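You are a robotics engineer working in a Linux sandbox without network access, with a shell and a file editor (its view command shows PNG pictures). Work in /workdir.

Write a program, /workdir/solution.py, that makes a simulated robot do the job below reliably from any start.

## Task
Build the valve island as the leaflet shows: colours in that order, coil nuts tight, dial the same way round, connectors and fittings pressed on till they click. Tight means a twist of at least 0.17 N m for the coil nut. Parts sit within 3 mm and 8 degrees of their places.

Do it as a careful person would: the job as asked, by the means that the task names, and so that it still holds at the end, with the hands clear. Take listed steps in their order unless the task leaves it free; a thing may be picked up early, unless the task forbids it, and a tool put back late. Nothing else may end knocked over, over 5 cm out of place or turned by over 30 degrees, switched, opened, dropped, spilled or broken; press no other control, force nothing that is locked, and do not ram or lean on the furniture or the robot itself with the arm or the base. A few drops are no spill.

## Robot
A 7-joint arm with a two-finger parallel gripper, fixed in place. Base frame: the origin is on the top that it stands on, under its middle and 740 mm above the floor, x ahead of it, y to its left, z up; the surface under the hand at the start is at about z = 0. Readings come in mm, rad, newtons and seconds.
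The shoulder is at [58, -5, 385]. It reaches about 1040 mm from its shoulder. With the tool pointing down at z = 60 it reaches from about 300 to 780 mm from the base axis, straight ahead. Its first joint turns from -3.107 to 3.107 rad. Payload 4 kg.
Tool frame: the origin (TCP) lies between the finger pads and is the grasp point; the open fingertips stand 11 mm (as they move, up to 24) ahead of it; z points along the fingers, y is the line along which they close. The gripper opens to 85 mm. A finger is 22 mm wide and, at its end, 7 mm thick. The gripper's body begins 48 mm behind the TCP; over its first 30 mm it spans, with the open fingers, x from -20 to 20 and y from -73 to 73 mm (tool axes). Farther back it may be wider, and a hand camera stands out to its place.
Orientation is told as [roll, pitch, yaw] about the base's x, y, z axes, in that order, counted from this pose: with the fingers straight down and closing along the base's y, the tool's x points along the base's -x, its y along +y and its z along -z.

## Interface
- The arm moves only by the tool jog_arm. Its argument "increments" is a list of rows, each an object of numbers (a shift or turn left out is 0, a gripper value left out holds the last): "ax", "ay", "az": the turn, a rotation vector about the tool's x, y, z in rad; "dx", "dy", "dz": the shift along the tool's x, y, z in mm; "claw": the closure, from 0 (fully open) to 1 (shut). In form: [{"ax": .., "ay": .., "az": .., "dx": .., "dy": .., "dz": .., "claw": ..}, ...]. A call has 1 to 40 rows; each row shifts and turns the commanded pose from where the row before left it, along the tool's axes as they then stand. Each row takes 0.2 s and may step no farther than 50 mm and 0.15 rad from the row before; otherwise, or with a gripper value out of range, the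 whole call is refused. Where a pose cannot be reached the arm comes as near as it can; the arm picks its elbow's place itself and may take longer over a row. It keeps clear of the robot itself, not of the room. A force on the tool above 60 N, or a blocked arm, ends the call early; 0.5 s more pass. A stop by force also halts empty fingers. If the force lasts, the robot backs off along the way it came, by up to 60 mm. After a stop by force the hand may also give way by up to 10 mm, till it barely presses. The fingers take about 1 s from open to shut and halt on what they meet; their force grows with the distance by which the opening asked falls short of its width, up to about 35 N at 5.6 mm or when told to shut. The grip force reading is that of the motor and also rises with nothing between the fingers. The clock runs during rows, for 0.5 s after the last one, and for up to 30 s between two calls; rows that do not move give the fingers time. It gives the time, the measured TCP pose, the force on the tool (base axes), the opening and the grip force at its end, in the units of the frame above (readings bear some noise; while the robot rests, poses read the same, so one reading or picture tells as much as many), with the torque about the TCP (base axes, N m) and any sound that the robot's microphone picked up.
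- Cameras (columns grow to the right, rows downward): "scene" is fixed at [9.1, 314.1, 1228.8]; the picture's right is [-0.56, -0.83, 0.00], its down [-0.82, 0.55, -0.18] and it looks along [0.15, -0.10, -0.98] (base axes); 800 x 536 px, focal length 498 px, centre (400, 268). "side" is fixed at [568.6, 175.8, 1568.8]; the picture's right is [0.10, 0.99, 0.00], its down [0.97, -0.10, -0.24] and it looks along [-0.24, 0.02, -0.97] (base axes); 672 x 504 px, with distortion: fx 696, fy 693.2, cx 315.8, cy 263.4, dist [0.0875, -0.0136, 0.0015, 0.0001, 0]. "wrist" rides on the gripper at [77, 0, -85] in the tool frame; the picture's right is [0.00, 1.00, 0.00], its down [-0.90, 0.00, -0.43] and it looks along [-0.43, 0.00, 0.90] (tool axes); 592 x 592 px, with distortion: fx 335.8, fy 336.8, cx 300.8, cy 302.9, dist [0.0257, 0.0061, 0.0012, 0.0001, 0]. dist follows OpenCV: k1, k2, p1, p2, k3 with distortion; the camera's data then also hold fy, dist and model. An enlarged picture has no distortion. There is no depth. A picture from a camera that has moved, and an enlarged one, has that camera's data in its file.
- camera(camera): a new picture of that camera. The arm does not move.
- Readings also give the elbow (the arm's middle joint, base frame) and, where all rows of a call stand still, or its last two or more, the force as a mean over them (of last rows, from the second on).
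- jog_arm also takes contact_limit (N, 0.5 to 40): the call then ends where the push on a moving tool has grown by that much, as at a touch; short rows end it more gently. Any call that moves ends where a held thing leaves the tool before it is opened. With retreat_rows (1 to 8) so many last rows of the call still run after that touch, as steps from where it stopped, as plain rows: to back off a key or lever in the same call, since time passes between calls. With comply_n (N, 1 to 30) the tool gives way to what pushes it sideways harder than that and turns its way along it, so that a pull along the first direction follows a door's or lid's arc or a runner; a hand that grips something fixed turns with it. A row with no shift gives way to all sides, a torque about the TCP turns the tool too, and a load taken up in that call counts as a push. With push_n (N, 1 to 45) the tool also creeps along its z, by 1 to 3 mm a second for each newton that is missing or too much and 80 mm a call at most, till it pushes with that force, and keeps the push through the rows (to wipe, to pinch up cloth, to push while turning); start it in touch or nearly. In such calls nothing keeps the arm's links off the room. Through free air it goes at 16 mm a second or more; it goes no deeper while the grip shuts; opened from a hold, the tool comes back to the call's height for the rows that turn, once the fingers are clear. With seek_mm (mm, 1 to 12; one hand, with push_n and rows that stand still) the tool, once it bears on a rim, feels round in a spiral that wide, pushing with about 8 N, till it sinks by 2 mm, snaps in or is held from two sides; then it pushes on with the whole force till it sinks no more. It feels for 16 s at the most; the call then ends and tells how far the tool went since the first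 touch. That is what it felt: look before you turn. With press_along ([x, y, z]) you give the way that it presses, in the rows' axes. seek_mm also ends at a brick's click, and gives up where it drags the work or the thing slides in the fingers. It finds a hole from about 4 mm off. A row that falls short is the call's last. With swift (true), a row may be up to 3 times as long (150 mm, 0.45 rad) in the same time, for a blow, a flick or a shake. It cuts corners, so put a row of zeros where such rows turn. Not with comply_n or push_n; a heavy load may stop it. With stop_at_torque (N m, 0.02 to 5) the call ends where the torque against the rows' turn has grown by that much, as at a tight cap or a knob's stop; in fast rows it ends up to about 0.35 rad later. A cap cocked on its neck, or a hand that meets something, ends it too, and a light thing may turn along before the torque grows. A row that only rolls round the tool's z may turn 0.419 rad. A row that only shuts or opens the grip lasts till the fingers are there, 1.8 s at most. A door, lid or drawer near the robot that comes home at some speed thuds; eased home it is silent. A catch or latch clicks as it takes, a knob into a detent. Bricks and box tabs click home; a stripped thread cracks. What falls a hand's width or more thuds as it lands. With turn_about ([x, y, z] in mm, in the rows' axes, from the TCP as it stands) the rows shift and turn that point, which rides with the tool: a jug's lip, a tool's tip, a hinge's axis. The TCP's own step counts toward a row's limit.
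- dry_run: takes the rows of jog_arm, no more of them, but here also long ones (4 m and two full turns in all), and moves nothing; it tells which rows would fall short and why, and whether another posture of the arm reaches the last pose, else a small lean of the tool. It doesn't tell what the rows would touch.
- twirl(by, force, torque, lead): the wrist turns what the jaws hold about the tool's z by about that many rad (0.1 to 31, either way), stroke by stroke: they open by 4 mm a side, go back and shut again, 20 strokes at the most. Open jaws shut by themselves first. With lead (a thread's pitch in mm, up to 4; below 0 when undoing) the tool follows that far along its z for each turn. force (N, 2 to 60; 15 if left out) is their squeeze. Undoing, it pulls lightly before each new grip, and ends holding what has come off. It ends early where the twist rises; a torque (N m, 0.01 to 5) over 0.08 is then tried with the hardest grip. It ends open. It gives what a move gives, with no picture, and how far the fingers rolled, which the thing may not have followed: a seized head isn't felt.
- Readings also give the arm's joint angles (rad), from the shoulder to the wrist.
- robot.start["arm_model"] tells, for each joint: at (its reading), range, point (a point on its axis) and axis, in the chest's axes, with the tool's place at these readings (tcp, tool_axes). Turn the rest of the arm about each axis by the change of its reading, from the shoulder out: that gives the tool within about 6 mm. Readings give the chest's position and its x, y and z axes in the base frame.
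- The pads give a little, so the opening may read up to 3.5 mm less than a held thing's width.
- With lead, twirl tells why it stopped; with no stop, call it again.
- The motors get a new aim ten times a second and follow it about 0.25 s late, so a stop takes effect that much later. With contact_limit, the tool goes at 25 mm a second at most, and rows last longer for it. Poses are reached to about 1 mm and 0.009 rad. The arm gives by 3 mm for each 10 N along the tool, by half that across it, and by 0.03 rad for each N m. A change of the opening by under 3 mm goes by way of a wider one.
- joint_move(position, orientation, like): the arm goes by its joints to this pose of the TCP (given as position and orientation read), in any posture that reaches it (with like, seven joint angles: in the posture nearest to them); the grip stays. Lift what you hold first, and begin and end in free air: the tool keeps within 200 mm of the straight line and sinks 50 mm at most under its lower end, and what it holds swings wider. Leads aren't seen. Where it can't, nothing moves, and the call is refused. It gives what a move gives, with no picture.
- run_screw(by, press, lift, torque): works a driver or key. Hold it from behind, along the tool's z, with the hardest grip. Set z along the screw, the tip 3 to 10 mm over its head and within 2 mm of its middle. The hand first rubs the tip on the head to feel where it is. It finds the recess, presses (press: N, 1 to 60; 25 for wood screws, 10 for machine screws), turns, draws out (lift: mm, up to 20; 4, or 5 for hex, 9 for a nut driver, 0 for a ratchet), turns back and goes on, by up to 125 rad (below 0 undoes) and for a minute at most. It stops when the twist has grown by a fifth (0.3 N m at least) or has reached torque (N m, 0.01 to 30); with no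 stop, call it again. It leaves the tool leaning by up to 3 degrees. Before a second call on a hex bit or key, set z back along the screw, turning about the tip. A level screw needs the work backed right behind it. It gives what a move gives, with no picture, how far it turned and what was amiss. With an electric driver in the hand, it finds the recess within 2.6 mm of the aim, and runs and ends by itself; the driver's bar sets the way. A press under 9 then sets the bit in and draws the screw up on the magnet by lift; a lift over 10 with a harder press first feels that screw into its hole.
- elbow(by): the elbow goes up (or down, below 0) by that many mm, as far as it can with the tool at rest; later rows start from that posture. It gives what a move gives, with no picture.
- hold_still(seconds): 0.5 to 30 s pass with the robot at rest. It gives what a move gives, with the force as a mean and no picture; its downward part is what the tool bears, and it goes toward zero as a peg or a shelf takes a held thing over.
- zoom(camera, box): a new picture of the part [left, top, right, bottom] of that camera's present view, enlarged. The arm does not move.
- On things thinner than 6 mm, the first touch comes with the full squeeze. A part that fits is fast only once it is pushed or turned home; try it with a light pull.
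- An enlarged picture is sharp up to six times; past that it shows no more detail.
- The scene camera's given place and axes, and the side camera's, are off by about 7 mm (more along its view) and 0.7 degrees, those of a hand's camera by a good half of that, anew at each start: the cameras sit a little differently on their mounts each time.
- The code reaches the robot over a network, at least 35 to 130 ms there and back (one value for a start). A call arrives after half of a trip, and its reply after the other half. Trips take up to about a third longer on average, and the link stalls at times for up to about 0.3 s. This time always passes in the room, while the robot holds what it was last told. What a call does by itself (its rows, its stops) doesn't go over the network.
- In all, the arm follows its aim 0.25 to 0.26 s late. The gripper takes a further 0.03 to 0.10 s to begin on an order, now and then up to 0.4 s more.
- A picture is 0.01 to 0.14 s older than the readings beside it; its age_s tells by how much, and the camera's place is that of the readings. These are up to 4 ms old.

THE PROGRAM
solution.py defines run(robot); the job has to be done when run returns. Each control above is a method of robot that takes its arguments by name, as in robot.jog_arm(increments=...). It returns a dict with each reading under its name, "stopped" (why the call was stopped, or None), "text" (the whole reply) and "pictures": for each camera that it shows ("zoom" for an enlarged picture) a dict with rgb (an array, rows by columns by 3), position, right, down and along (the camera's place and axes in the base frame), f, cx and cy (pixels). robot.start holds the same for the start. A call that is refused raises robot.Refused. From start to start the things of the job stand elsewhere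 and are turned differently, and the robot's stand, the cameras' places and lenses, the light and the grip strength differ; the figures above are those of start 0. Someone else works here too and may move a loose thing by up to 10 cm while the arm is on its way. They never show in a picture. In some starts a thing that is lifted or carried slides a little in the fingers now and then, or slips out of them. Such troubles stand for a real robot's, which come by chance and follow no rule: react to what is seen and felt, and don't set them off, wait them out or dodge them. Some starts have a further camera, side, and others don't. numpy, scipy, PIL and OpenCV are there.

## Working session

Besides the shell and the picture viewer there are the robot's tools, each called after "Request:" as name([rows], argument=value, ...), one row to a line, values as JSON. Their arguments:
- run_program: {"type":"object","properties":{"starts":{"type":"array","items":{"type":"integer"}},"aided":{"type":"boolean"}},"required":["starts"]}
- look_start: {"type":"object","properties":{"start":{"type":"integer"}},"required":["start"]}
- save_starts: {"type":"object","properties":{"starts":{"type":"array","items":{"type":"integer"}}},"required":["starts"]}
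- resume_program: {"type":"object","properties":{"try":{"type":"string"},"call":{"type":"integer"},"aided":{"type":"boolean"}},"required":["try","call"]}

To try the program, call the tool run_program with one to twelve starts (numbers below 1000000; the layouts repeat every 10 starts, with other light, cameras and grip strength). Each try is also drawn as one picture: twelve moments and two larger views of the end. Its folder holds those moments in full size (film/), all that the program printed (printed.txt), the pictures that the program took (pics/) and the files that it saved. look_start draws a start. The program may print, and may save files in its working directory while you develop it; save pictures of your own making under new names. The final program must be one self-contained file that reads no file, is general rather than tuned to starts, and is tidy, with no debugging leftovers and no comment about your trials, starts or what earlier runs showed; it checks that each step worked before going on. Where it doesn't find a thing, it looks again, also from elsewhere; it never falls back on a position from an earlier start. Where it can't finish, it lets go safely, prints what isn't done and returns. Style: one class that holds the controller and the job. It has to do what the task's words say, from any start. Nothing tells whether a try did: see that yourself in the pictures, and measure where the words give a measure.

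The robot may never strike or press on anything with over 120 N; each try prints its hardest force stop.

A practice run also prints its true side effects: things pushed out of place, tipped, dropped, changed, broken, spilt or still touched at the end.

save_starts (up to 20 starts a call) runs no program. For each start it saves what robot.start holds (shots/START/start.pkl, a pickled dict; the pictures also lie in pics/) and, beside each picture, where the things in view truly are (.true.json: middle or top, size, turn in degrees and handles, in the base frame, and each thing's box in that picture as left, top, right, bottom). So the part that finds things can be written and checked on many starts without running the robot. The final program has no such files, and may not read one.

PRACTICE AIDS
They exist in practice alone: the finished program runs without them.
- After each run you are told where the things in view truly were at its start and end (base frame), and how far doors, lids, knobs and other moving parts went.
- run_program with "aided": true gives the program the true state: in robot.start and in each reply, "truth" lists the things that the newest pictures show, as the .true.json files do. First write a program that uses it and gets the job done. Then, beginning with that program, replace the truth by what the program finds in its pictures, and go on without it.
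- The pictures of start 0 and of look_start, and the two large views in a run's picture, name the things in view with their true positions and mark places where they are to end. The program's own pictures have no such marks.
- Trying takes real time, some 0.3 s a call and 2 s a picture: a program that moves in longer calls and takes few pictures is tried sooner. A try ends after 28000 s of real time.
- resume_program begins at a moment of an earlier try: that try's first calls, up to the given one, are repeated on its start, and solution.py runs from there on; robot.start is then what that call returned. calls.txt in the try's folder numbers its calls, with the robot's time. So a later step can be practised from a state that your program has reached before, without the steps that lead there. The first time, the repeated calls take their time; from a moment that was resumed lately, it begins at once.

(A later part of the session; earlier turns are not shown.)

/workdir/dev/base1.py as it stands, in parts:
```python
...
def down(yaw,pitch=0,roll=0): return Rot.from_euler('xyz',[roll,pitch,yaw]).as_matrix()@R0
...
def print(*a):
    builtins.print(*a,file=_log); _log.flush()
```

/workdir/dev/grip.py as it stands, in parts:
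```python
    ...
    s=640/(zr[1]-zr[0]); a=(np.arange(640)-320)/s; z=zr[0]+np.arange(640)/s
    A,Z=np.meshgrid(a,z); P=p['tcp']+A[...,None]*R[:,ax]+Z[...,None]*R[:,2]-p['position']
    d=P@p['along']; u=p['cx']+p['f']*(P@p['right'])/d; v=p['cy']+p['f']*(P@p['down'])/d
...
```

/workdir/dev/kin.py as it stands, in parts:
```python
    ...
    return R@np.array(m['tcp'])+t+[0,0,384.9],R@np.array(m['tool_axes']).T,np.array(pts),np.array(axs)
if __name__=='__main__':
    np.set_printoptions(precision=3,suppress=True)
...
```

Request:
run_program(starts=[20,21,22,23,24,25,26,27,28,29])

```text
start 20: the program ran to its end; ended at 37 s after 33 calls; force stops 0; side effects: none; picture: runs/009_start20/film.png
truly, at the start (base frame, mm): valve body middle [174.0, 583.0, 12.0], turned 109.0 degrees; solenoid coil middle [76.0, 306.0, 15.0], turned -141.0 degrees; valve body middle [519.0, 459.0, 12.0], turned -158.0 degrees; solenoid coil middle [365.0, 431.0, 15.0], turned -114.0 degrees; valve body middle [306.0, 654.0, 12.0], turned 171.0 degrees; solenoid coil middle [218.0, 440.0, 15.0], turned -40.0 degrees; valve body middle [373.0, 524.0, 12.0], turned -28.0 degrees; solenoid coil middle [424.0, 684.0, 15.0], turned 15.0 degrees; coil nut middle [379.0, -239.0, 7.0], turned 104.0 degrees; coil connector middle [178.0, 146.0, 13.0], turned -12.0 degrees; coil nut middle [489.0, -114.0, 7.0], turned -155.0 degrees; coil connector middle [68.0, -192.0, 13.0], turned 30.0 degrees; coil nut middle [222.0, -257.0, 7.0], turned 163.0 degrees; coil connector middle [407.0, -49.0, 13.0], turned -68.0 degrees; coil nut middle [322.0, -290.0, 7.0], turned 68.0 degrees; coil connector middle [157.0, -175.0, 13.0], turned 78.0 degrees
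truly, at the end (base frame, mm): valve body middle [174.0, 583.0, 12.0], turned 109.0 degrees; solenoid coil middle [76.0, 306.0, 15.0], turned -141.0 degrees; valve body middle [519.0, 459.0, 12.0], turned -158.0 degrees; solenoid coil middle [365.0, 431.0, 15.0], turned -114.0 degrees; valve body middle [306.0, 654.0, 12.0], turned 171.0 degrees; solenoid coil middle [218.0, 440.0, 15.0], turned -40.0 degrees; valve body middle [373.0, 524.0, 12.0], turned -28.0 degrees; solenoid coil middle [424.0, 684.0, 15.0], turned 15.0 degrees; coil nut middle [379.0, -239.0, 7.0], turned 104.0 degrees; coil connector middle [178.0, 146.0, 13.0], turned -12.0 degrees; coil nut middle [489.0, -114.0, 7.0], turned -155.0 degrees; coil connector middle [68.0, -192.0, 13.0], turned 30.0 degrees; coil nut middle [222.0, -257.0, 7.0], turned 163.0 degrees; coil connector middle [407.0, -49.0, 13.0], turned -68.0 degrees; coil nut middle [322.0, -290.0, 7.0], turned 68.0 degrees; coil connector middle [157.0, -175.0, 13.0], turned 78.0 degrees

start 21: the program ran to its end; ended at 37 s after 33 calls; force stops 0; side effects: none; picture: runs/009_start21/film.png
truly, at the start (base frame, mm): valve body middle [373.0, 597.0, 12.0], turned 51.0 degrees; solenoid coil middle [477.0, 467.0, 15.0], turned 96.0 degrees; valve body middle [271.0, 647.0, 12.0], turned -174.0 degrees; solenoid coil middle [250.0, 409.0, 15.0], turned -45.0 degrees; valve body middle [133.0, 429.0, 12.0], turned -152.0 degrees; solenoid coil middle [317.0, 323.0, 15.0], turned 85.0 degrees; valve body middle [413.0, 178.0, 12.0], turned 111.0 degrees; solenoid coil middle [369.0, 438.0, 15.0], turned 76.0 degrees; coil nut middle [168.0, -311.0, 7.0], turned -113.0 degrees; coil connector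 middle [463.0, -438.0, 13.0], turned -63.0 degrees; coil nut middle [447.0, -222.0, 7.0], turned 135.0 degrees; coil connector middle [448.0, 3.0, 13.0], turned -91.0 degrees; coil nut middle [260.0, -196.0, 7.0], turned 133.0 degrees; coil connector middle [385.0, -266.0, 13.0], turned 114.0 degrees; coil nut middle [376.0, -324.0, 7.0], turned -31.0 degrees; coil connector middle [147.0, -501.0, 13.0], turned -95.0 degrees
truly, at the end (base frame, mm): valve body middle [373.0, 597.0, 12.0], turned 51.0 degrees; solenoid coil middle [477.0, 467.0, 15.0], turned 96.0 degrees; valve body middle [271.0, 647.0, 12.0], turned -174.0 degrees; solenoid coil middle [250.0, 409.0, 15.0], turned -45.0 degrees; valve body middle [133.0, 429.0, 12.0], turned -152.0 degrees; solenoid coil middle [317.0, 323.0, 15.0], turned 85.0 degrees; valve body middle [413.0, 178.0, 12.0], turned 111.0 degrees; solenoid coil middle [369.0, 438.0, 15.0], turned 76.0 degrees; coil nut middle [168.0, -311.0, 7.0], turned -113.0 degrees; coil connector middle [463.0, -438.0, 13.0], turned -63.0 degrees; coil nut middle [447.0, -222.0, 7.0], turned 135.0 degrees; coil connector middle [448.0, 3.0, 13.0], turned -91.0 degrees; coil nut middle [260.0, -196.0, 7.0], turned 133.0 degrees; coil connector middle [385.0, -266.0, 13.0], turned 114.0 degrees; coil nut middle [376.0, -324.0, 7.0], turned -31.0 degrees; coil connector middle [147.0, -501.0, 13.0], turned -95.0 degrees

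start 22: the program ran to its end; ended at 40 s after 33 calls; force stops 0; side effects: none; picture: runs/009_start22/film.png
truly, at the start (base frame, mm): valve body middle [136.0, 571.0, 12.0], turned -140.0 degrees; solenoid coil middle [377.0, 400.0, 15.0], turned -92.0 degrees; valve body middle [375.0, 488.0, 12.0], turned 57.0 degrees; solenoid coil middle [179.0, 403.0, 15.0], turned 6.0 degrees; valve body middle [208.0, 649.0, 12.0], turned -83.0 degrees; solenoid coil middle [559.0, 639.0, 15.0], turned 104.0 degrees; valve body middle [529.0, 447.0, 12.0], turned -50.0 degrees; solenoid coil middle [386.0, 197.0, 15.0], turned 72.0 degrees; coil nut middle [250.0, -146.0, 7.0], turned -127.0 degrees; coil connector middle [363.0, -226.0, 13.0], turned 16.0 degrees; coil nut middle [456.0, -272.0, 7.0], turned -129.0 degrees; coil connector middle [546.0, -243.0, 13.0], turned -93.0 degrees; coil nut middle [250.0, -208.0, 7.0], turned -76.0 degrees; coil connector middle [378.0, 108.0, 13.0], turned -3.0 degrees; coil nut middle [115.0, -276.0, 7.0], turned -43.0 degrees; coil connector middle [145.0, -33.0, 13.0], turned -30.0 degrees
truly, at the end (base frame, mm): valve body middle [136.0, 571.0, 12.0], turned -140.0 degrees; solenoid coil middle [377.0, 400.0, 15.0], turned -92.0 degrees; valve body middle [375.0, 488.0, 12.0], turned 57.0 degrees; solenoid coil middle [179.0, 403.0, 15.0], turned 6.0 degrees; valve body middle [208.0, 649.0, 12.0], turned -83.0 degrees; solenoid coil middle [559.0, 639.0, 15.0], turned 104.0 degrees; valve body middle [529.0, 447.0, 12.0], turned -50.0 degrees; solenoid coil middle [386.0, 197.0, 15.0], turned 72.0 degrees; coil nut middle [250.0, -146.0, 7.0], turned -127.0 degrees; coil connector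 middle [363.0, -226.0, 13.0], turned 16.0 degrees; coil nut middle [456.0, -272.0, 7.0], turned -129.0 degrees; coil connector middle [546.0, -243.0, 13.0], turned -93.0 degrees; coil nut middle [250.0, -208.0, 7.0], turned -76.0 degrees; coil connector middle [378.0, 108.0, 13.0], turned -3.0 degrees; coil nut middle [115.0, -276.0, 7.0], turned -43.0 degrees; coil connector middle [145.0, -33.0, 13.0], turned -30.0 degrees

start 23: the program ran to its end; ended at 40 s after 33 calls; force stops 0; side effects: none; picture: runs/009_start23/film.png
truly, at the start (base frame, mm): valve body middle [199.0, 392.0, 12.0], turned 133.0 degrees; solenoid coil middle [247.0, 291.0, 15.0], turned -74.0 degrees; valve body middle [386.0, 63.0, 12.0], turned -42.0 degrees; solenoid coil middle [192.0, 71.0, 15.0], turned -175.0 degrees; valve body middle [133.0, 248.0, 12.0], turned 173.0 degrees; solenoid coil middle [406.0, -101.0, 15.0], turned 147.0 degrees; valve body middle [343.0, 189.0, 12.0], turned 43.0 degrees; solenoid coil middle [458.0, 361.0, 15.0], turned 20.0 degrees; coil nut middle [421.0, -223.0, 7.0], turned -54.0 degrees; coil connector middle [395.0, -313.0, 13.0], turned 6.0 degrees; coil nut middle [163.0, -497.0, 7.0], turned 102.0 degrees; coil connector middle [384.0, -559.0, 13.0], turned 138.0 degrees; coil nut middle [160.0, -290.0, 7.0], turned -49.0 degrees; coil connector middle [333.0, -383.0, 13.0], turned -111.0 degrees; coil nut middle [470.0, -392.0, 7.0], turned 23.0 degrees; coil connector middle [323.0, -638.0, 13.0], turned 3.0 degrees
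truly, at the end (base frame, mm): valve body middle [199.0, 392.0, 12.0], turned 133.0 degrees; solenoid coil middle [247.0, 291.0, 15.0], turned -74.0 degrees; valve body middle [386.0, 63.0, 12.0], turned -42.0 degrees; solenoid coil middle [192.0, 71.0, 15.0], turned -175.0 degrees; valve body middle [133.0, 248.0, 12.0], turned 173.0 degrees; solenoid coil middle [406.0, -101.0, 15.0], turned 147.0 degrees; valve body middle [343.0, 189.0, 12.0], turned 43.0 degrees; solenoid coil middle [458.0, 361.0, 15.0], turned 20.0 degrees; coil nut middle [421.0, -223.0, 7.0], turned -54.0 degrees; coil connector middle [395.0, -313.0, 13.0], turned 6.0 degrees; coil nut middle [163.0, -497.0, 7.0], turned 102.0 degrees; coil connector middle [384.0, -559.0, 13.0], turned 138.0 degrees; coil nut middle [160.0, -290.0, 7.0], turned -49.0 degrees; coil connector middle [333.0, -383.0, 13.0], turned -111.0 degrees; coil nut middle [470.0, -392.0, 7.0], turned 23.0 degrees; coil connector middle [323.0, -638.0, 13.0], turned 3.0 degrees

start 24: the program ran to its end; ended at 38 s after 33 calls; force stops 0; side effects: none; picture: runs/009_start24/film.png
truly, at the start (base frame, mm): valve body middle [241.0, 381.0, 12.0], turned 27.0 degrees; solenoid coil middle [158.0, 293.0, 15.0], turned 79.0 degrees; valve body middle [410.0, 257.0, 12.0], turned -167.0 degrees; solenoid coil middle [145.0, 473.0, 15.0], turned 73.0 degrees; valve body middle [281.0, 530.0, 12.0], turned 16.0 degrees; solenoid coil middle [396.0, 421.0, 15.0], turned -159.0 degrees; valve body middle [505.0, 519.0, 12.0], turned -171.0 degrees; solenoid coil middle [335.0, 334.0, 15.0], turned 125.0 degrees; coil nut middle [390.0, -33.0, 7.0], turned 97.0 degrees; coil connector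 middle [573.0, -219.0, 13.0], turned -54.0 degrees; coil nut middle [383.0, -116.0, 7.0], turned 163.0 degrees; coil connector middle [388.0, 42.0, 13.0], turned 74.0 degrees; coil nut middle [173.0, -309.0, 7.0], turned -89.0 degrees; coil connector middle [558.0, -371.0, 13.0], turned 129.0 degrees; coil nut middle [262.0, -377.0, 7.0], turned 36.0 degrees; coil connector middle [381.0, -193.0, 13.0], turned -61.0 degrees
truly, at the end (base frame, mm): valve body middle [241.0, 381.0, 12.0], turned 27.0 degrees; solenoid coil middle [158.0, 293.0, 15.0], turned 79.0 degrees; valve body middle [410.0, 257.0, 12.0], turned -167.0 degrees; solenoid coil middle [145.0, 473.0, 15.0], turned 73.0 degrees; valve body middle [281.0, 530.0, 12.0], turned 16.0 degrees; solenoid coil middle [396.0, 421.0, 15.0], turned -159.0 degrees; valve body middle [505.0, 519.0, 12.0], turned -171.0 degrees; solenoid coil middle [335.0, 334.0, 15.0], turned 125.0 degrees; coil nut middle [390.0, -33.0, 7.0], turned 97.0 degrees; coil connector middle [573.0, -219.0, 13.0], turned -54.0 degrees; coil nut middle [383.0, -116.0, 7.0], turned 163.0 degrees; coil connector middle [388.0, 42.0, 13.0], turned 74.0 degrees; coil nut middle [173.0, -309.0, 7.0], turned -89.0 degrees; coil connector middle [558.0, -371.0, 13.0], turned 129.0 degrees; coil nut middle [262.0, -377.0, 7.0], turned 36.0 degrees; coil connector middle [381.0, -193.0, 13.0], turned -61.0 degrees

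start 25: the program ran to its end; ended at 39 s after 33 calls; force stops 0; side effects: none; picture: runs/009_start25/film.png
truly, at the start (base frame, mm): valve body middle [111.0, 525.0, 12.0], turned -78.0 degrees; solenoid coil middle [246.0, 516.0, 15.0], turned 9.0 degrees; valve body middle [373.0, 409.0, 12.0], turned -42.0 degrees; solenoid coil middle [482.0, 501.0, 15.0], turned -155.0 degrees; valve body middle [443.0, 257.0, 12.0], turned 31.0 degrees; solenoid coil middle [370.0, 75.0, 15.0], turned -175.0 degrees; valve body middle [14.0, 363.0, 12.0], turned -31.0 degrees; solenoid coil middle [247.0, 383.0, 15.0], turned 119.0 degrees; coil nut middle [325.0, -459.0, 7.0], turned -172.0 degrees; coil connector middle [254.0, -219.0, 13.0], turned -6.0 degrees; coil nut middle [209.0, -127.0, 7.0], turned 149.0 degrees; coil connector middle [503.0, -484.0, 13.0], turned -65.0 degrees; coil nut middle [388.0, -392.0, 7.0], turned 132.0 degrees; coil connector middle [159.0, -431.0, 13.0], turned 176.0 degrees; coil nut middle [307.0, -235.0, 7.0], turned -35.0 degrees; coil connector middle [363.0, -256.0, 13.0], turned -24.0 degrees
truly, at the end (base frame, mm): valve body middle [111.0, 525.0, 12.0], turned -78.0 degrees; solenoid coil middle [246.0, 516.0, 15.0], turned 9.0 degrees; valve body middle [373.0, 409.0, 12.0], turned -42.0 degrees; solenoid coil middle [482.0, 501.0, 15.0], turned -155.0 degrees; valve body middle [443.0, 257.0, 12.0], turned 31.0 degrees; solenoid coil middle [370.0, 75.0, 15.0], turned -175.0 degrees; valve body middle [14.0, 363.0, 12.0], turned -31.0 degrees; solenoid coil middle [247.0, 383.0, 15.0], turned 119.0 degrees; coil nut middle [325.0, -459.0, 7.0], turned -172.0 degrees; coil connector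 middle [254.0, -219.0, 13.0], turned -6.0 degrees; coil nut middle [209.0, -127.0, 7.0], turned 149.0 degrees; coil connector middle [503.0, -484.0, 13.0], turned -65.0 degrees; coil nut middle [388.0, -392.0, 7.0], turned 132.0 degrees; coil connector middle [159.0, -431.0, 13.0], turned 176.0 degrees; coil nut middle [307.0, -235.0, 7.0], turned -35.0 degrees; coil connector middle [363.0, -256.0, 13.0], turned -24.0 degrees

start 26: the program ran to its end; ended at 42 s after 33 calls; force stops 0; side effects: none; picture: runs/009_start26/film.png
truly, at the start (base frame, mm): valve body middle [155.0, 518.0, 12.0], turned 129.0 degrees; solenoid coil middle [406.0, -20.0, 15.0], turned 84.0 degrees; valve body middle [407.0, 92.0, 12.0], turned 61.0 degrees; solenoid coil middle [91.0, 242.0, 15.0], turned -50.0 degrees; valve body middle [308.0, 442.0, 12.0], turned 64.0 degrees; solenoid coil middle [198.0, 370.0, 15.0], turned 116.0 degrees; valve body middle [609.0, 272.0, 12.0], turned 83.0 degrees; solenoid coil middle [321.0, 235.0, 15.0], turned 156.0 degrees; coil nut middle [363.0, -359.0, 7.0], turned 140.0 degrees; coil connector middle [415.0, -358.0, 13.0], turned 48.0 degrees; coil nut middle [153.0, -183.0, 7.0], turned 18.0 degrees; coil connector middle [514.0, -408.0, 13.0], turned -101.0 degrees; coil nut middle [273.0, -453.0, 7.0], turned 111.0 degrees; coil connector middle [111.0, -326.0, 13.0], turned -68.0 degrees; coil nut middle [120.0, -390.0, 7.0], turned 85.0 degrees; coil connector middle [409.0, -482.0, 13.0], turned -124.0 degrees
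truly, at the end (base frame, mm): valve body middle [155.0, 518.0, 12.0], turned 129.0 degrees; solenoid coil middle [406.0, -20.0, 15.0], turned 84.0 degrees; valve body middle [407.0, 92.0, 12.0], turned 61.0 degrees; solenoid coil middle [91.0, 242.0, 15.0], turned -50.0 degrees; valve body middle [308.0, 442.0, 12.0], turned 64.0 degrees; solenoid coil middle [198.0, 370.0, 15.0], turned 116.0 degrees; valve body middle [609.0, 272.0, 12.0], turned 83.0 degrees; solenoid coil middle [321.0, 235.0, 15.0], turned 156.0 degrees; coil nut middle [363.0, -359.0, 7.0], turned 140.0 degrees; coil connector middle [415.0, -358.0, 13.0], turned 48.0 degrees; coil nut middle [153.0, -183.0, 7.0], turned 18.0 degrees; coil connector middle [514.0, -408.0, 13.0], turned -101.0 degrees; coil nut middle [273.0, -453.0, 7.0], turned 111.0 degrees; coil connector middle [111.0, -326.0, 13.0], turned -68.0 degrees; coil nut middle [120.0, -390.0, 7.0], turned 85.0 degrees; coil connector middle [409.0, -482.0, 13.0], turned -124.0 degrees

start 27: the program ran to its end; ended at 41 s after 33 calls; force stops 0; side effects: none; picture: runs/009_start27/film.png
truly, at the start (base frame, mm): valve body middle [162.0, 608.0, 12.0], turned -40.0 degrees; solenoid coil middle [185.0, 409.0, 15.0], turned 160.0 degrees; valve body middle [159.0, 249.0, 12.0], turned 24.0 degrees; solenoid coil middle [290.0, 680.0, 15.0], turned -114.0 degrees; valve body middle [403.0, 611.0, 12.0], turned -95.0 degrees; solenoid coil middle [455.0, 536.0, 15.0], turned 6.0 degrees; valve body middle [322.0, 496.0, 12.0], turned -61.0 degrees; solenoid coil middle [428.0, 345.0, 15.0], turned 174.0 degrees; coil nut middle [258.0, -221.0, 7.0], turned -125.0 degrees; coil connector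 middle [416.0, 270.0, 13.0], turned -79.0 degrees; coil nut middle [278.0, -103.0, 7.0], turned -59.0 degrees; coil connector middle [505.0, -252.0, 13.0], turned -35.0 degrees; coil nut middle [567.0, -105.0, 7.0], turned 120.0 degrees; coil connector middle [286.0, -166.0, 13.0], turned -115.0 degrees; coil nut middle [347.0, -225.0, 7.0], turned 31.0 degrees; coil connector middle [456.0, -134.0, 13.0], turned -157.0 degrees
truly, at the end (base frame, mm): valve body middle [162.0, 608.0, 12.0], turned -40.0 degrees; solenoid coil middle [185.0, 409.0, 15.0], turned 160.0 degrees; valve body middle [159.0, 249.0, 12.0], turned 24.0 degrees; solenoid coil middle [290.0, 680.0, 15.0], turned -114.0 degrees; valve body middle [403.0, 611.0, 12.0], turned -95.0 degrees; solenoid coil middle [455.0, 536.0, 15.0], turned 6.0 degrees; valve body middle [322.0, 496.0, 12.0], turned -61.0 degrees; solenoid coil middle [428.0, 345.0, 15.0], turned 174.0 degrees; coil nut middle [258.0, -221.0, 7.0], turned -125.0 degrees; coil connector middle [416.0, 270.0, 13.0], turned -79.0 degrees; coil nut middle [278.0, -103.0, 7.0], turned -59.0 degrees; coil connector middle [505.0, -252.0, 13.0], turned -35.0 degrees; coil nut middle [567.0, -105.0, 7.0], turned 120.0 degrees; coil connector middle [286.0, -166.0, 13.0], turned -115.0 degrees; coil nut middle [347.0, -225.0, 7.0], turned 31.0 degrees; coil connector middle [456.0, -134.0, 13.0], turned -157.0 degrees

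start 28: the program ran to its end; ended at 42 s after 33 calls; force stops 0; side effects: none; picture: runs/009_start28/film.png
truly, at the start (base frame, mm): valve body middle [533.0, 447.0, 12.0], turned -149.0 degrees; solenoid coil middle [428.0, 115.0, 15.0], turned -41.0 degrees; valve body middle [441.0, 368.0, 12.0], turned 60.0 degrees; solenoid coil middle [184.0, 300.0, 15.0], turned 131.0 degrees; valve body middle [157.0, 395.0, 12.0], turned -52.0 degrees; solenoid coil middle [331.0, 503.0, 15.0], turned -7.0 degrees; valve body middle [299.0, 399.0, 12.0], turned 153.0 degrees; solenoid coil middle [361.0, 651.0, 15.0], turned -120.0 degrees; coil nut middle [122.0, -268.0, 7.0], turned 59.0 degrees; coil connector middle [373.0, -252.0, 13.0], turned -126.0 degrees; coil nut middle [397.0, -162.0, 7.0], turned -177.0 degrees; coil connector middle [393.0, -90.0, 13.0], turned 155.0 degrees; coil nut middle [452.0, -377.0, 7.0], turned -173.0 degrees; coil connector middle [293.0, -254.0, 13.0], turned -143.0 degrees; coil nut middle [466.0, -292.0, 7.0], turned -116.0 degrees; coil connector middle [43.0, -171.0, 13.0], turned 125.0 degrees
truly, at the end (base frame, mm): valve body middle [533.0, 447.0, 12.0], turned -149.0 degrees; solenoid coil middle [428.0, 115.0, 15.0], turned -41.0 degrees; valve body middle [441.0, 368.0, 12.0], turned 60.0 degrees; solenoid coil middle [184.0, 300.0, 15.0], turned 131.0 degrees; valve body middle [157.0, 395.0, 12.0], turned -52.0 degrees; solenoid coil middle [331.0, 503.0, 15.0], turned -7.0 degrees; valve body middle [299.0, 399.0, 12.0], turned 153.0 degrees; solenoid coil middle [361.0, 651.0, 15.0], turned -120.0 degrees; coil nut middle [122.0, -268.0, 7.0], turned 59.0 degrees; coil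 connector middle [373.0, -252.0, 13.0], turned -126.0 degrees; coil nut middle [397.0, -162.0, 7.0], turned -177.0 degrees; coil connector middle [393.0, -90.0, 13.0], turned 155.0 degrees; coil nut middle [452.0, -377.0, 7.0], turned -173.0 degrees; coil connector middle [293.0, -254.0, 13.0], turned -143.0 degrees; coil nut middle [466.0, -292.0, 7.0], turned -116.0 degrees; coil connector middle [43.0, -171.0, 13.0], turned 125.0 degrees

start 29: the program ran to its end; ended at 38 s after 33 calls; force stops 0; side effects: none; picture: runs/009_start29/film.png
truly, at the start (base frame, mm): valve body middle [346.0, 618.0, 12.0], turned 134.0 degrees; solenoid coil middle [462.0, 420.0, 15.0], turned -31.0 degrees; valve body middle [191.0, 603.0, 12.0], turned -13.0 degrees; solenoid coil middle [142.0, 379.0, 15.0], turned 120.0 degrees; valve body middle [262.0, 425.0, 12.0], turned 8.0 degrees; solenoid coil middle [319.0, 429.0, 15.0], turned -5.0 degrees; valve body middle [542.0, 514.0, 12.0], turned 60.0 degrees; solenoid coil middle [314.0, 527.0, 15.0], turned -29.0 degrees; coil nut middle [63.0, -276.0, 7.0], turned 16.0 degrees; coil connector middle [179.0, 148.0, 13.0], turned -127.0 degrees; coil nut middle [401.0, 211.0, 7.0], turned 124.0 degrees; coil connector middle [141.0, -70.0, 13.0], turned 22.0 degrees; coil nut middle [424.0, -118.0, 7.0], turned -134.0 degrees; coil connector middle [310.0, -277.0, 13.0], turned -102.0 degrees; coil nut middle [321.0, -87.0, 7.0], turned -91.0 degrees; coil connector middle [383.0, 9.0, 13.0], turned -9.0 degrees
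truly, at the end (base frame, mm): valve body middle [346.0, 618.0, 12.0], turned 134.0 degrees; solenoid coil middle [462.0, 420.0, 15.0], turned -31.0 degrees; valve body middle [191.0, 603.0, 12.0], turned -13.0 degrees; solenoid coil middle [142.0, 379.0, 15.0], turned 120.0 degrees; valve body middle [262.0, 425.0, 12.0], turned 8.0 degrees; solenoid coil middle [319.0, 429.0, 15.0], turned -5.0 degrees; valve body middle [542.0, 514.0, 12.0], turned 60.0 degrees; solenoid coil middle [314.0, 527.0, 15.0], turned -29.0 degrees; coil nut middle [63.0, -276.0, 7.0], turned 16.0 degrees; coil connector middle [179.0, 148.0, 13.0], turned -127.0 degrees; coil nut middle [401.0, 211.0, 7.0], turned 124.0 degrees; coil connector middle [141.0, -70.0, 13.0], turned 22.0 degrees; coil nut middle [424.0, -118.0, 7.0], turned -134.0 degrees; coil connector middle [310.0, -277.0, 13.0], turned -102.0 degrees; coil nut middle [321.0, -87.0, 7.0], turned -91.0 degrees; coil connector middle [383.0, 9.0, 13.0], turned -9.0 degrees
```

```bash
cd /workdir; cat > dev/ortho.py <<'EOF'
import pickle,numpy as np,cv2,sys,glob
def proj(p,P):
    Q=P-p['position']; z=Q@p['along']; x=(Q@p['right'])/z; y=(Q@p['down'])/z
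    if 'dist' in p:
        k=p['dist']; r2=x*x+y*y; f=1+k[0]*r2+k[1]*r2*r2
        x,y=x*f+2*k[2]*x*y+k[3]*(r2+2*x*x),y*f+k[2]*(r2+2*y*y)+2*k[3]*x*y
    return np.where(z>0,p['cx']+p['f']*x,-1),p['cy']+p.get('fy',p['f'])*y
def mosaic(d,s=2.0,z=10):
    X,Y=np.meshgrid(np.arange(760,-120,-s),np.arange(840,-780,-s),indexing='ij')
    P=np.stack([X,Y,np.full_like(X,z)],-1); out=np.zeros(X.shape+(3,),np.uint8); best=np.full(X.shape,-1.)
    for f in sorted(glob.glob(d+'/s?.pkl')):
        p=pickle.load(open(f,'rb')); u,v=proj(p,P)
        ok=(u>0)&(u<591)&(v>0)&((v<350)|((abs(u-300)<115)&(v<545)))
        Q=P-p['position']; w=np.where(ok,-Q[...,2]/np.linalg.norm(Q,axis=-1),-1)
        im=cv2.remap(p['rgb'],u.astype(np.float32),v.astype(np.float32),1); m=w>best; out[m]=im[m]; best[m]=w[m]
    out=(255*(out[...,::-1]/255.)**0.75).astype(np.uint8).copy()
    for x in range(0,800,100): cv2.putText(out,str(x),(0,int((760-x)/s)+3),0,0.35,(0,255,255))
    for y in range(-700,900,100): cv2.putText(out,'|'+str(y),(int((840-y)/s),out.shape[0]-3),0,0.35,(0,255,255))
    return out
if __name__=='__main__':
    ims=[mosaic(f'runs/009_start{i}') for i in range(20,30)]
    cv2.imwrite('m1.png',np.vstack([np.hstack(ims[i:i+2]) for i in range(0,6,2)]))
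    cv2.imwrite('m2.png',np.vstack([np.hstack(ims[i:i+2]) for i in range(6,10,2)]))
EOF
python3 dev/ortho.py; cat runs/009_start26/log.txt | cut -c1-190
```

```text
(450, 10) t 7.7 [489.1, 98.0, 396.9] [0.009, -0.677, -2.399] F [-0.1, 0.1, 1.1] gap 85.2 0.1 q [0.597, 0.834, 0.552, 0.902, 0.0, 2.049, 0.656] 
(380, 20) t 11.1 [416.8, 128.9, 338.8] [-0.005, -0.005, -2.791] F [-0.7, -0.3, 0.1] gap 85.2 0.1 q [0.826, 0.267, 0.614, 1.82, -0.176, 1.115, 0.202] 
(540, 45) t 14.5 [441.6, 384.0, 339.9] [0.004, -0.344, -2.358] F [0.1, -0.7, -0.3] gap 85.2 0.2 q [0.923, 0.918, 0.433, 0.714, -0.286, 1.897, 0.148] 
(380, 60) t 18.3 [249.9, 329.0, 343.2] [-0.002, -0.005, -2.091] F [0.1, 1.0, 0.4] gap 85.2 0.1 q [1.363, 0.244, 0.401, 1.806, -0.106, 1.117, 0.124] 
(540, 75) t 22.2 [197.9, 516.8, 339.7] [-0.005, -0.349, -1.833] F [1.2, 0.9, -0.8] gap 85.2 0.0 q [1.398, 0.892, 0.281, 0.75, -0.187, 1.869, 0.103] 
(380, 100) t 26.5 [-2.8, 376.5, 338.9] [0.005, -0.002, -1.396] F [-0.7, 0.9, 0.1] gap 85.2 0.0 q [1.426, 0.276, -0.394, 1.789, 0.124, 1.103, -0.119] 
(380, -20) t 32.6 [417.4, -129.8, 338.8] [-0.003, -0.003, 2.791] F [-0.1, -0.7, -0.6] gap 85.2 0.0 q [0.037, 0.255, 0.492, 1.819, -0.136, 1.105, 0.152] 
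(540, -50) t 36.1 [406.3, -410.9, 341.9] [-0.002, -0.347, 2.267] F [0.9, -0.6, 0.7] gap 85.2 0.0 q [-0.689, 0.925, 0.585, 0.735, -0.387, 1.913, 0.206] 
(380, -60) t 39.1 [249.5, -327.6, 338.0] [0.007, 0.002, 2.103] F [0.4, 0.0, -0.5] gap 85.2 0.0 q [-0.445, 0.279, 0.763, 1.834, -0.206, 1.11, 0.241] 
(380, -100) t 42.2 [-9.7, -377.0, 339.4] [-0.002, -0.004, 1.389] F [-0.1, 0.0, -0.2] gap 85.2 0.1 q [-0.993, 0.354, 1.025, 1.817, -0.33, 1.161, 0.374] 
```

View /workdir/m1.png

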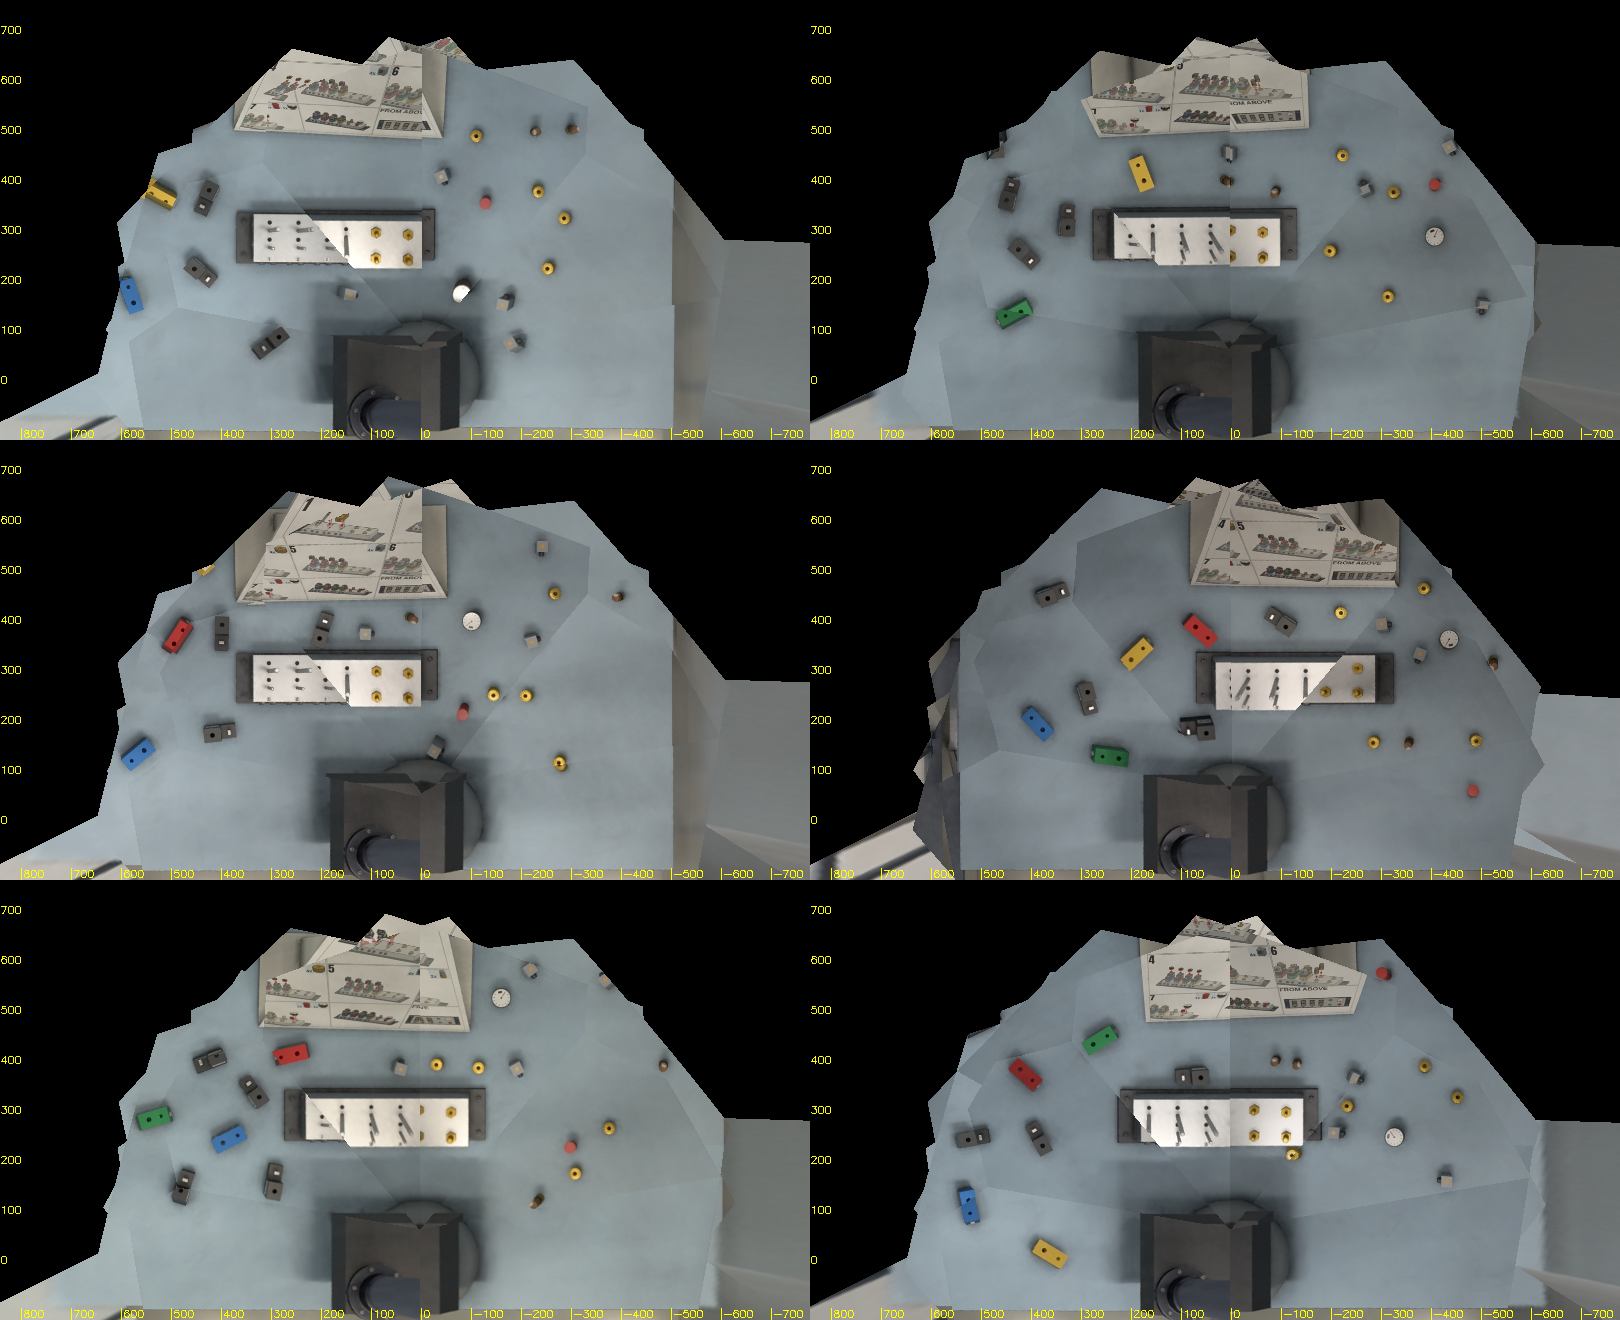

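View /workdir/m2.png

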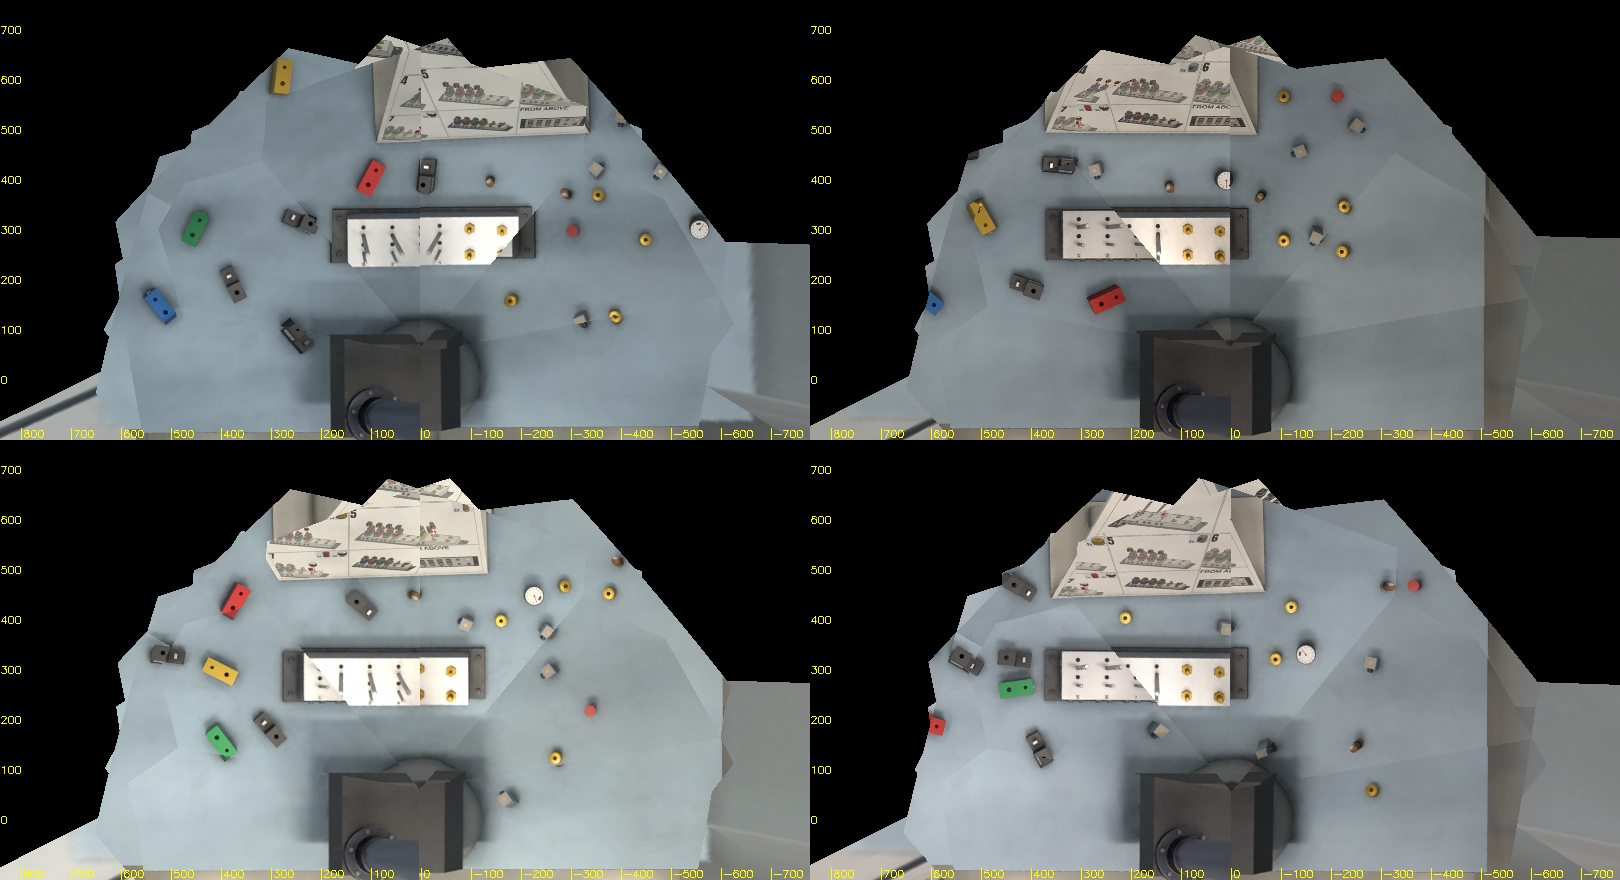

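```bash
cd /workdir
cat > dev/chroma.py <<'EOF'
import pickle,numpy as np,cv2
rows=[]
for i,k in [(20,5),(22,5),(24,5),(28,2),(29,5),(23,2)]:
    p=pickle.load(open(f'runs/009_start{i}/s{k}.pkl','rb')); im=p['rgb'][:400].astype(np.float32)
    im=cv2.GaussianBlur(im,(0,0),0.7); L=np.log(im+6)
    a=L[...,0]-L[...,2]; b=L[...,1]-(L[...,0]+L[...,2])/2; l=L.mean(2)
    sel=(a<np.percentile(a,40)); a0,b0,l0=np.median(a[sel]),np.median(b[sel]),np.median(l[sel]); print(i,a0,b0,np.exp(l0))
    A=cv2.applyColorMap(np.clip(128+(a-a0)*300,0,255).astype(np.uint8),cv2.COLORMAP_JET)
    rows.append(np.hstack([p['rgb'][:400,:,::-1],A]))
cv2.imwrite('m1.png',cv2.resize(np.hstack([np.vstack(rows[:3]),np.vstack(rows[3:])]),None,fx=0.75,fy=0.75,interpolation=cv2.INTER_AREA))
EOF
python3 dev/chroma.py
```

```text
20 -0.17925596 0.038114548 116.07485
22 -0.12373257 0.028923512 105.691345
24 -0.12687922 0.04708481 121.94956
28 -0.14444637 0.042473316 166.43494
29 -0.13289881 0.020158768 130.09001
23 -0.1514554 0.02106309 101.25078
```

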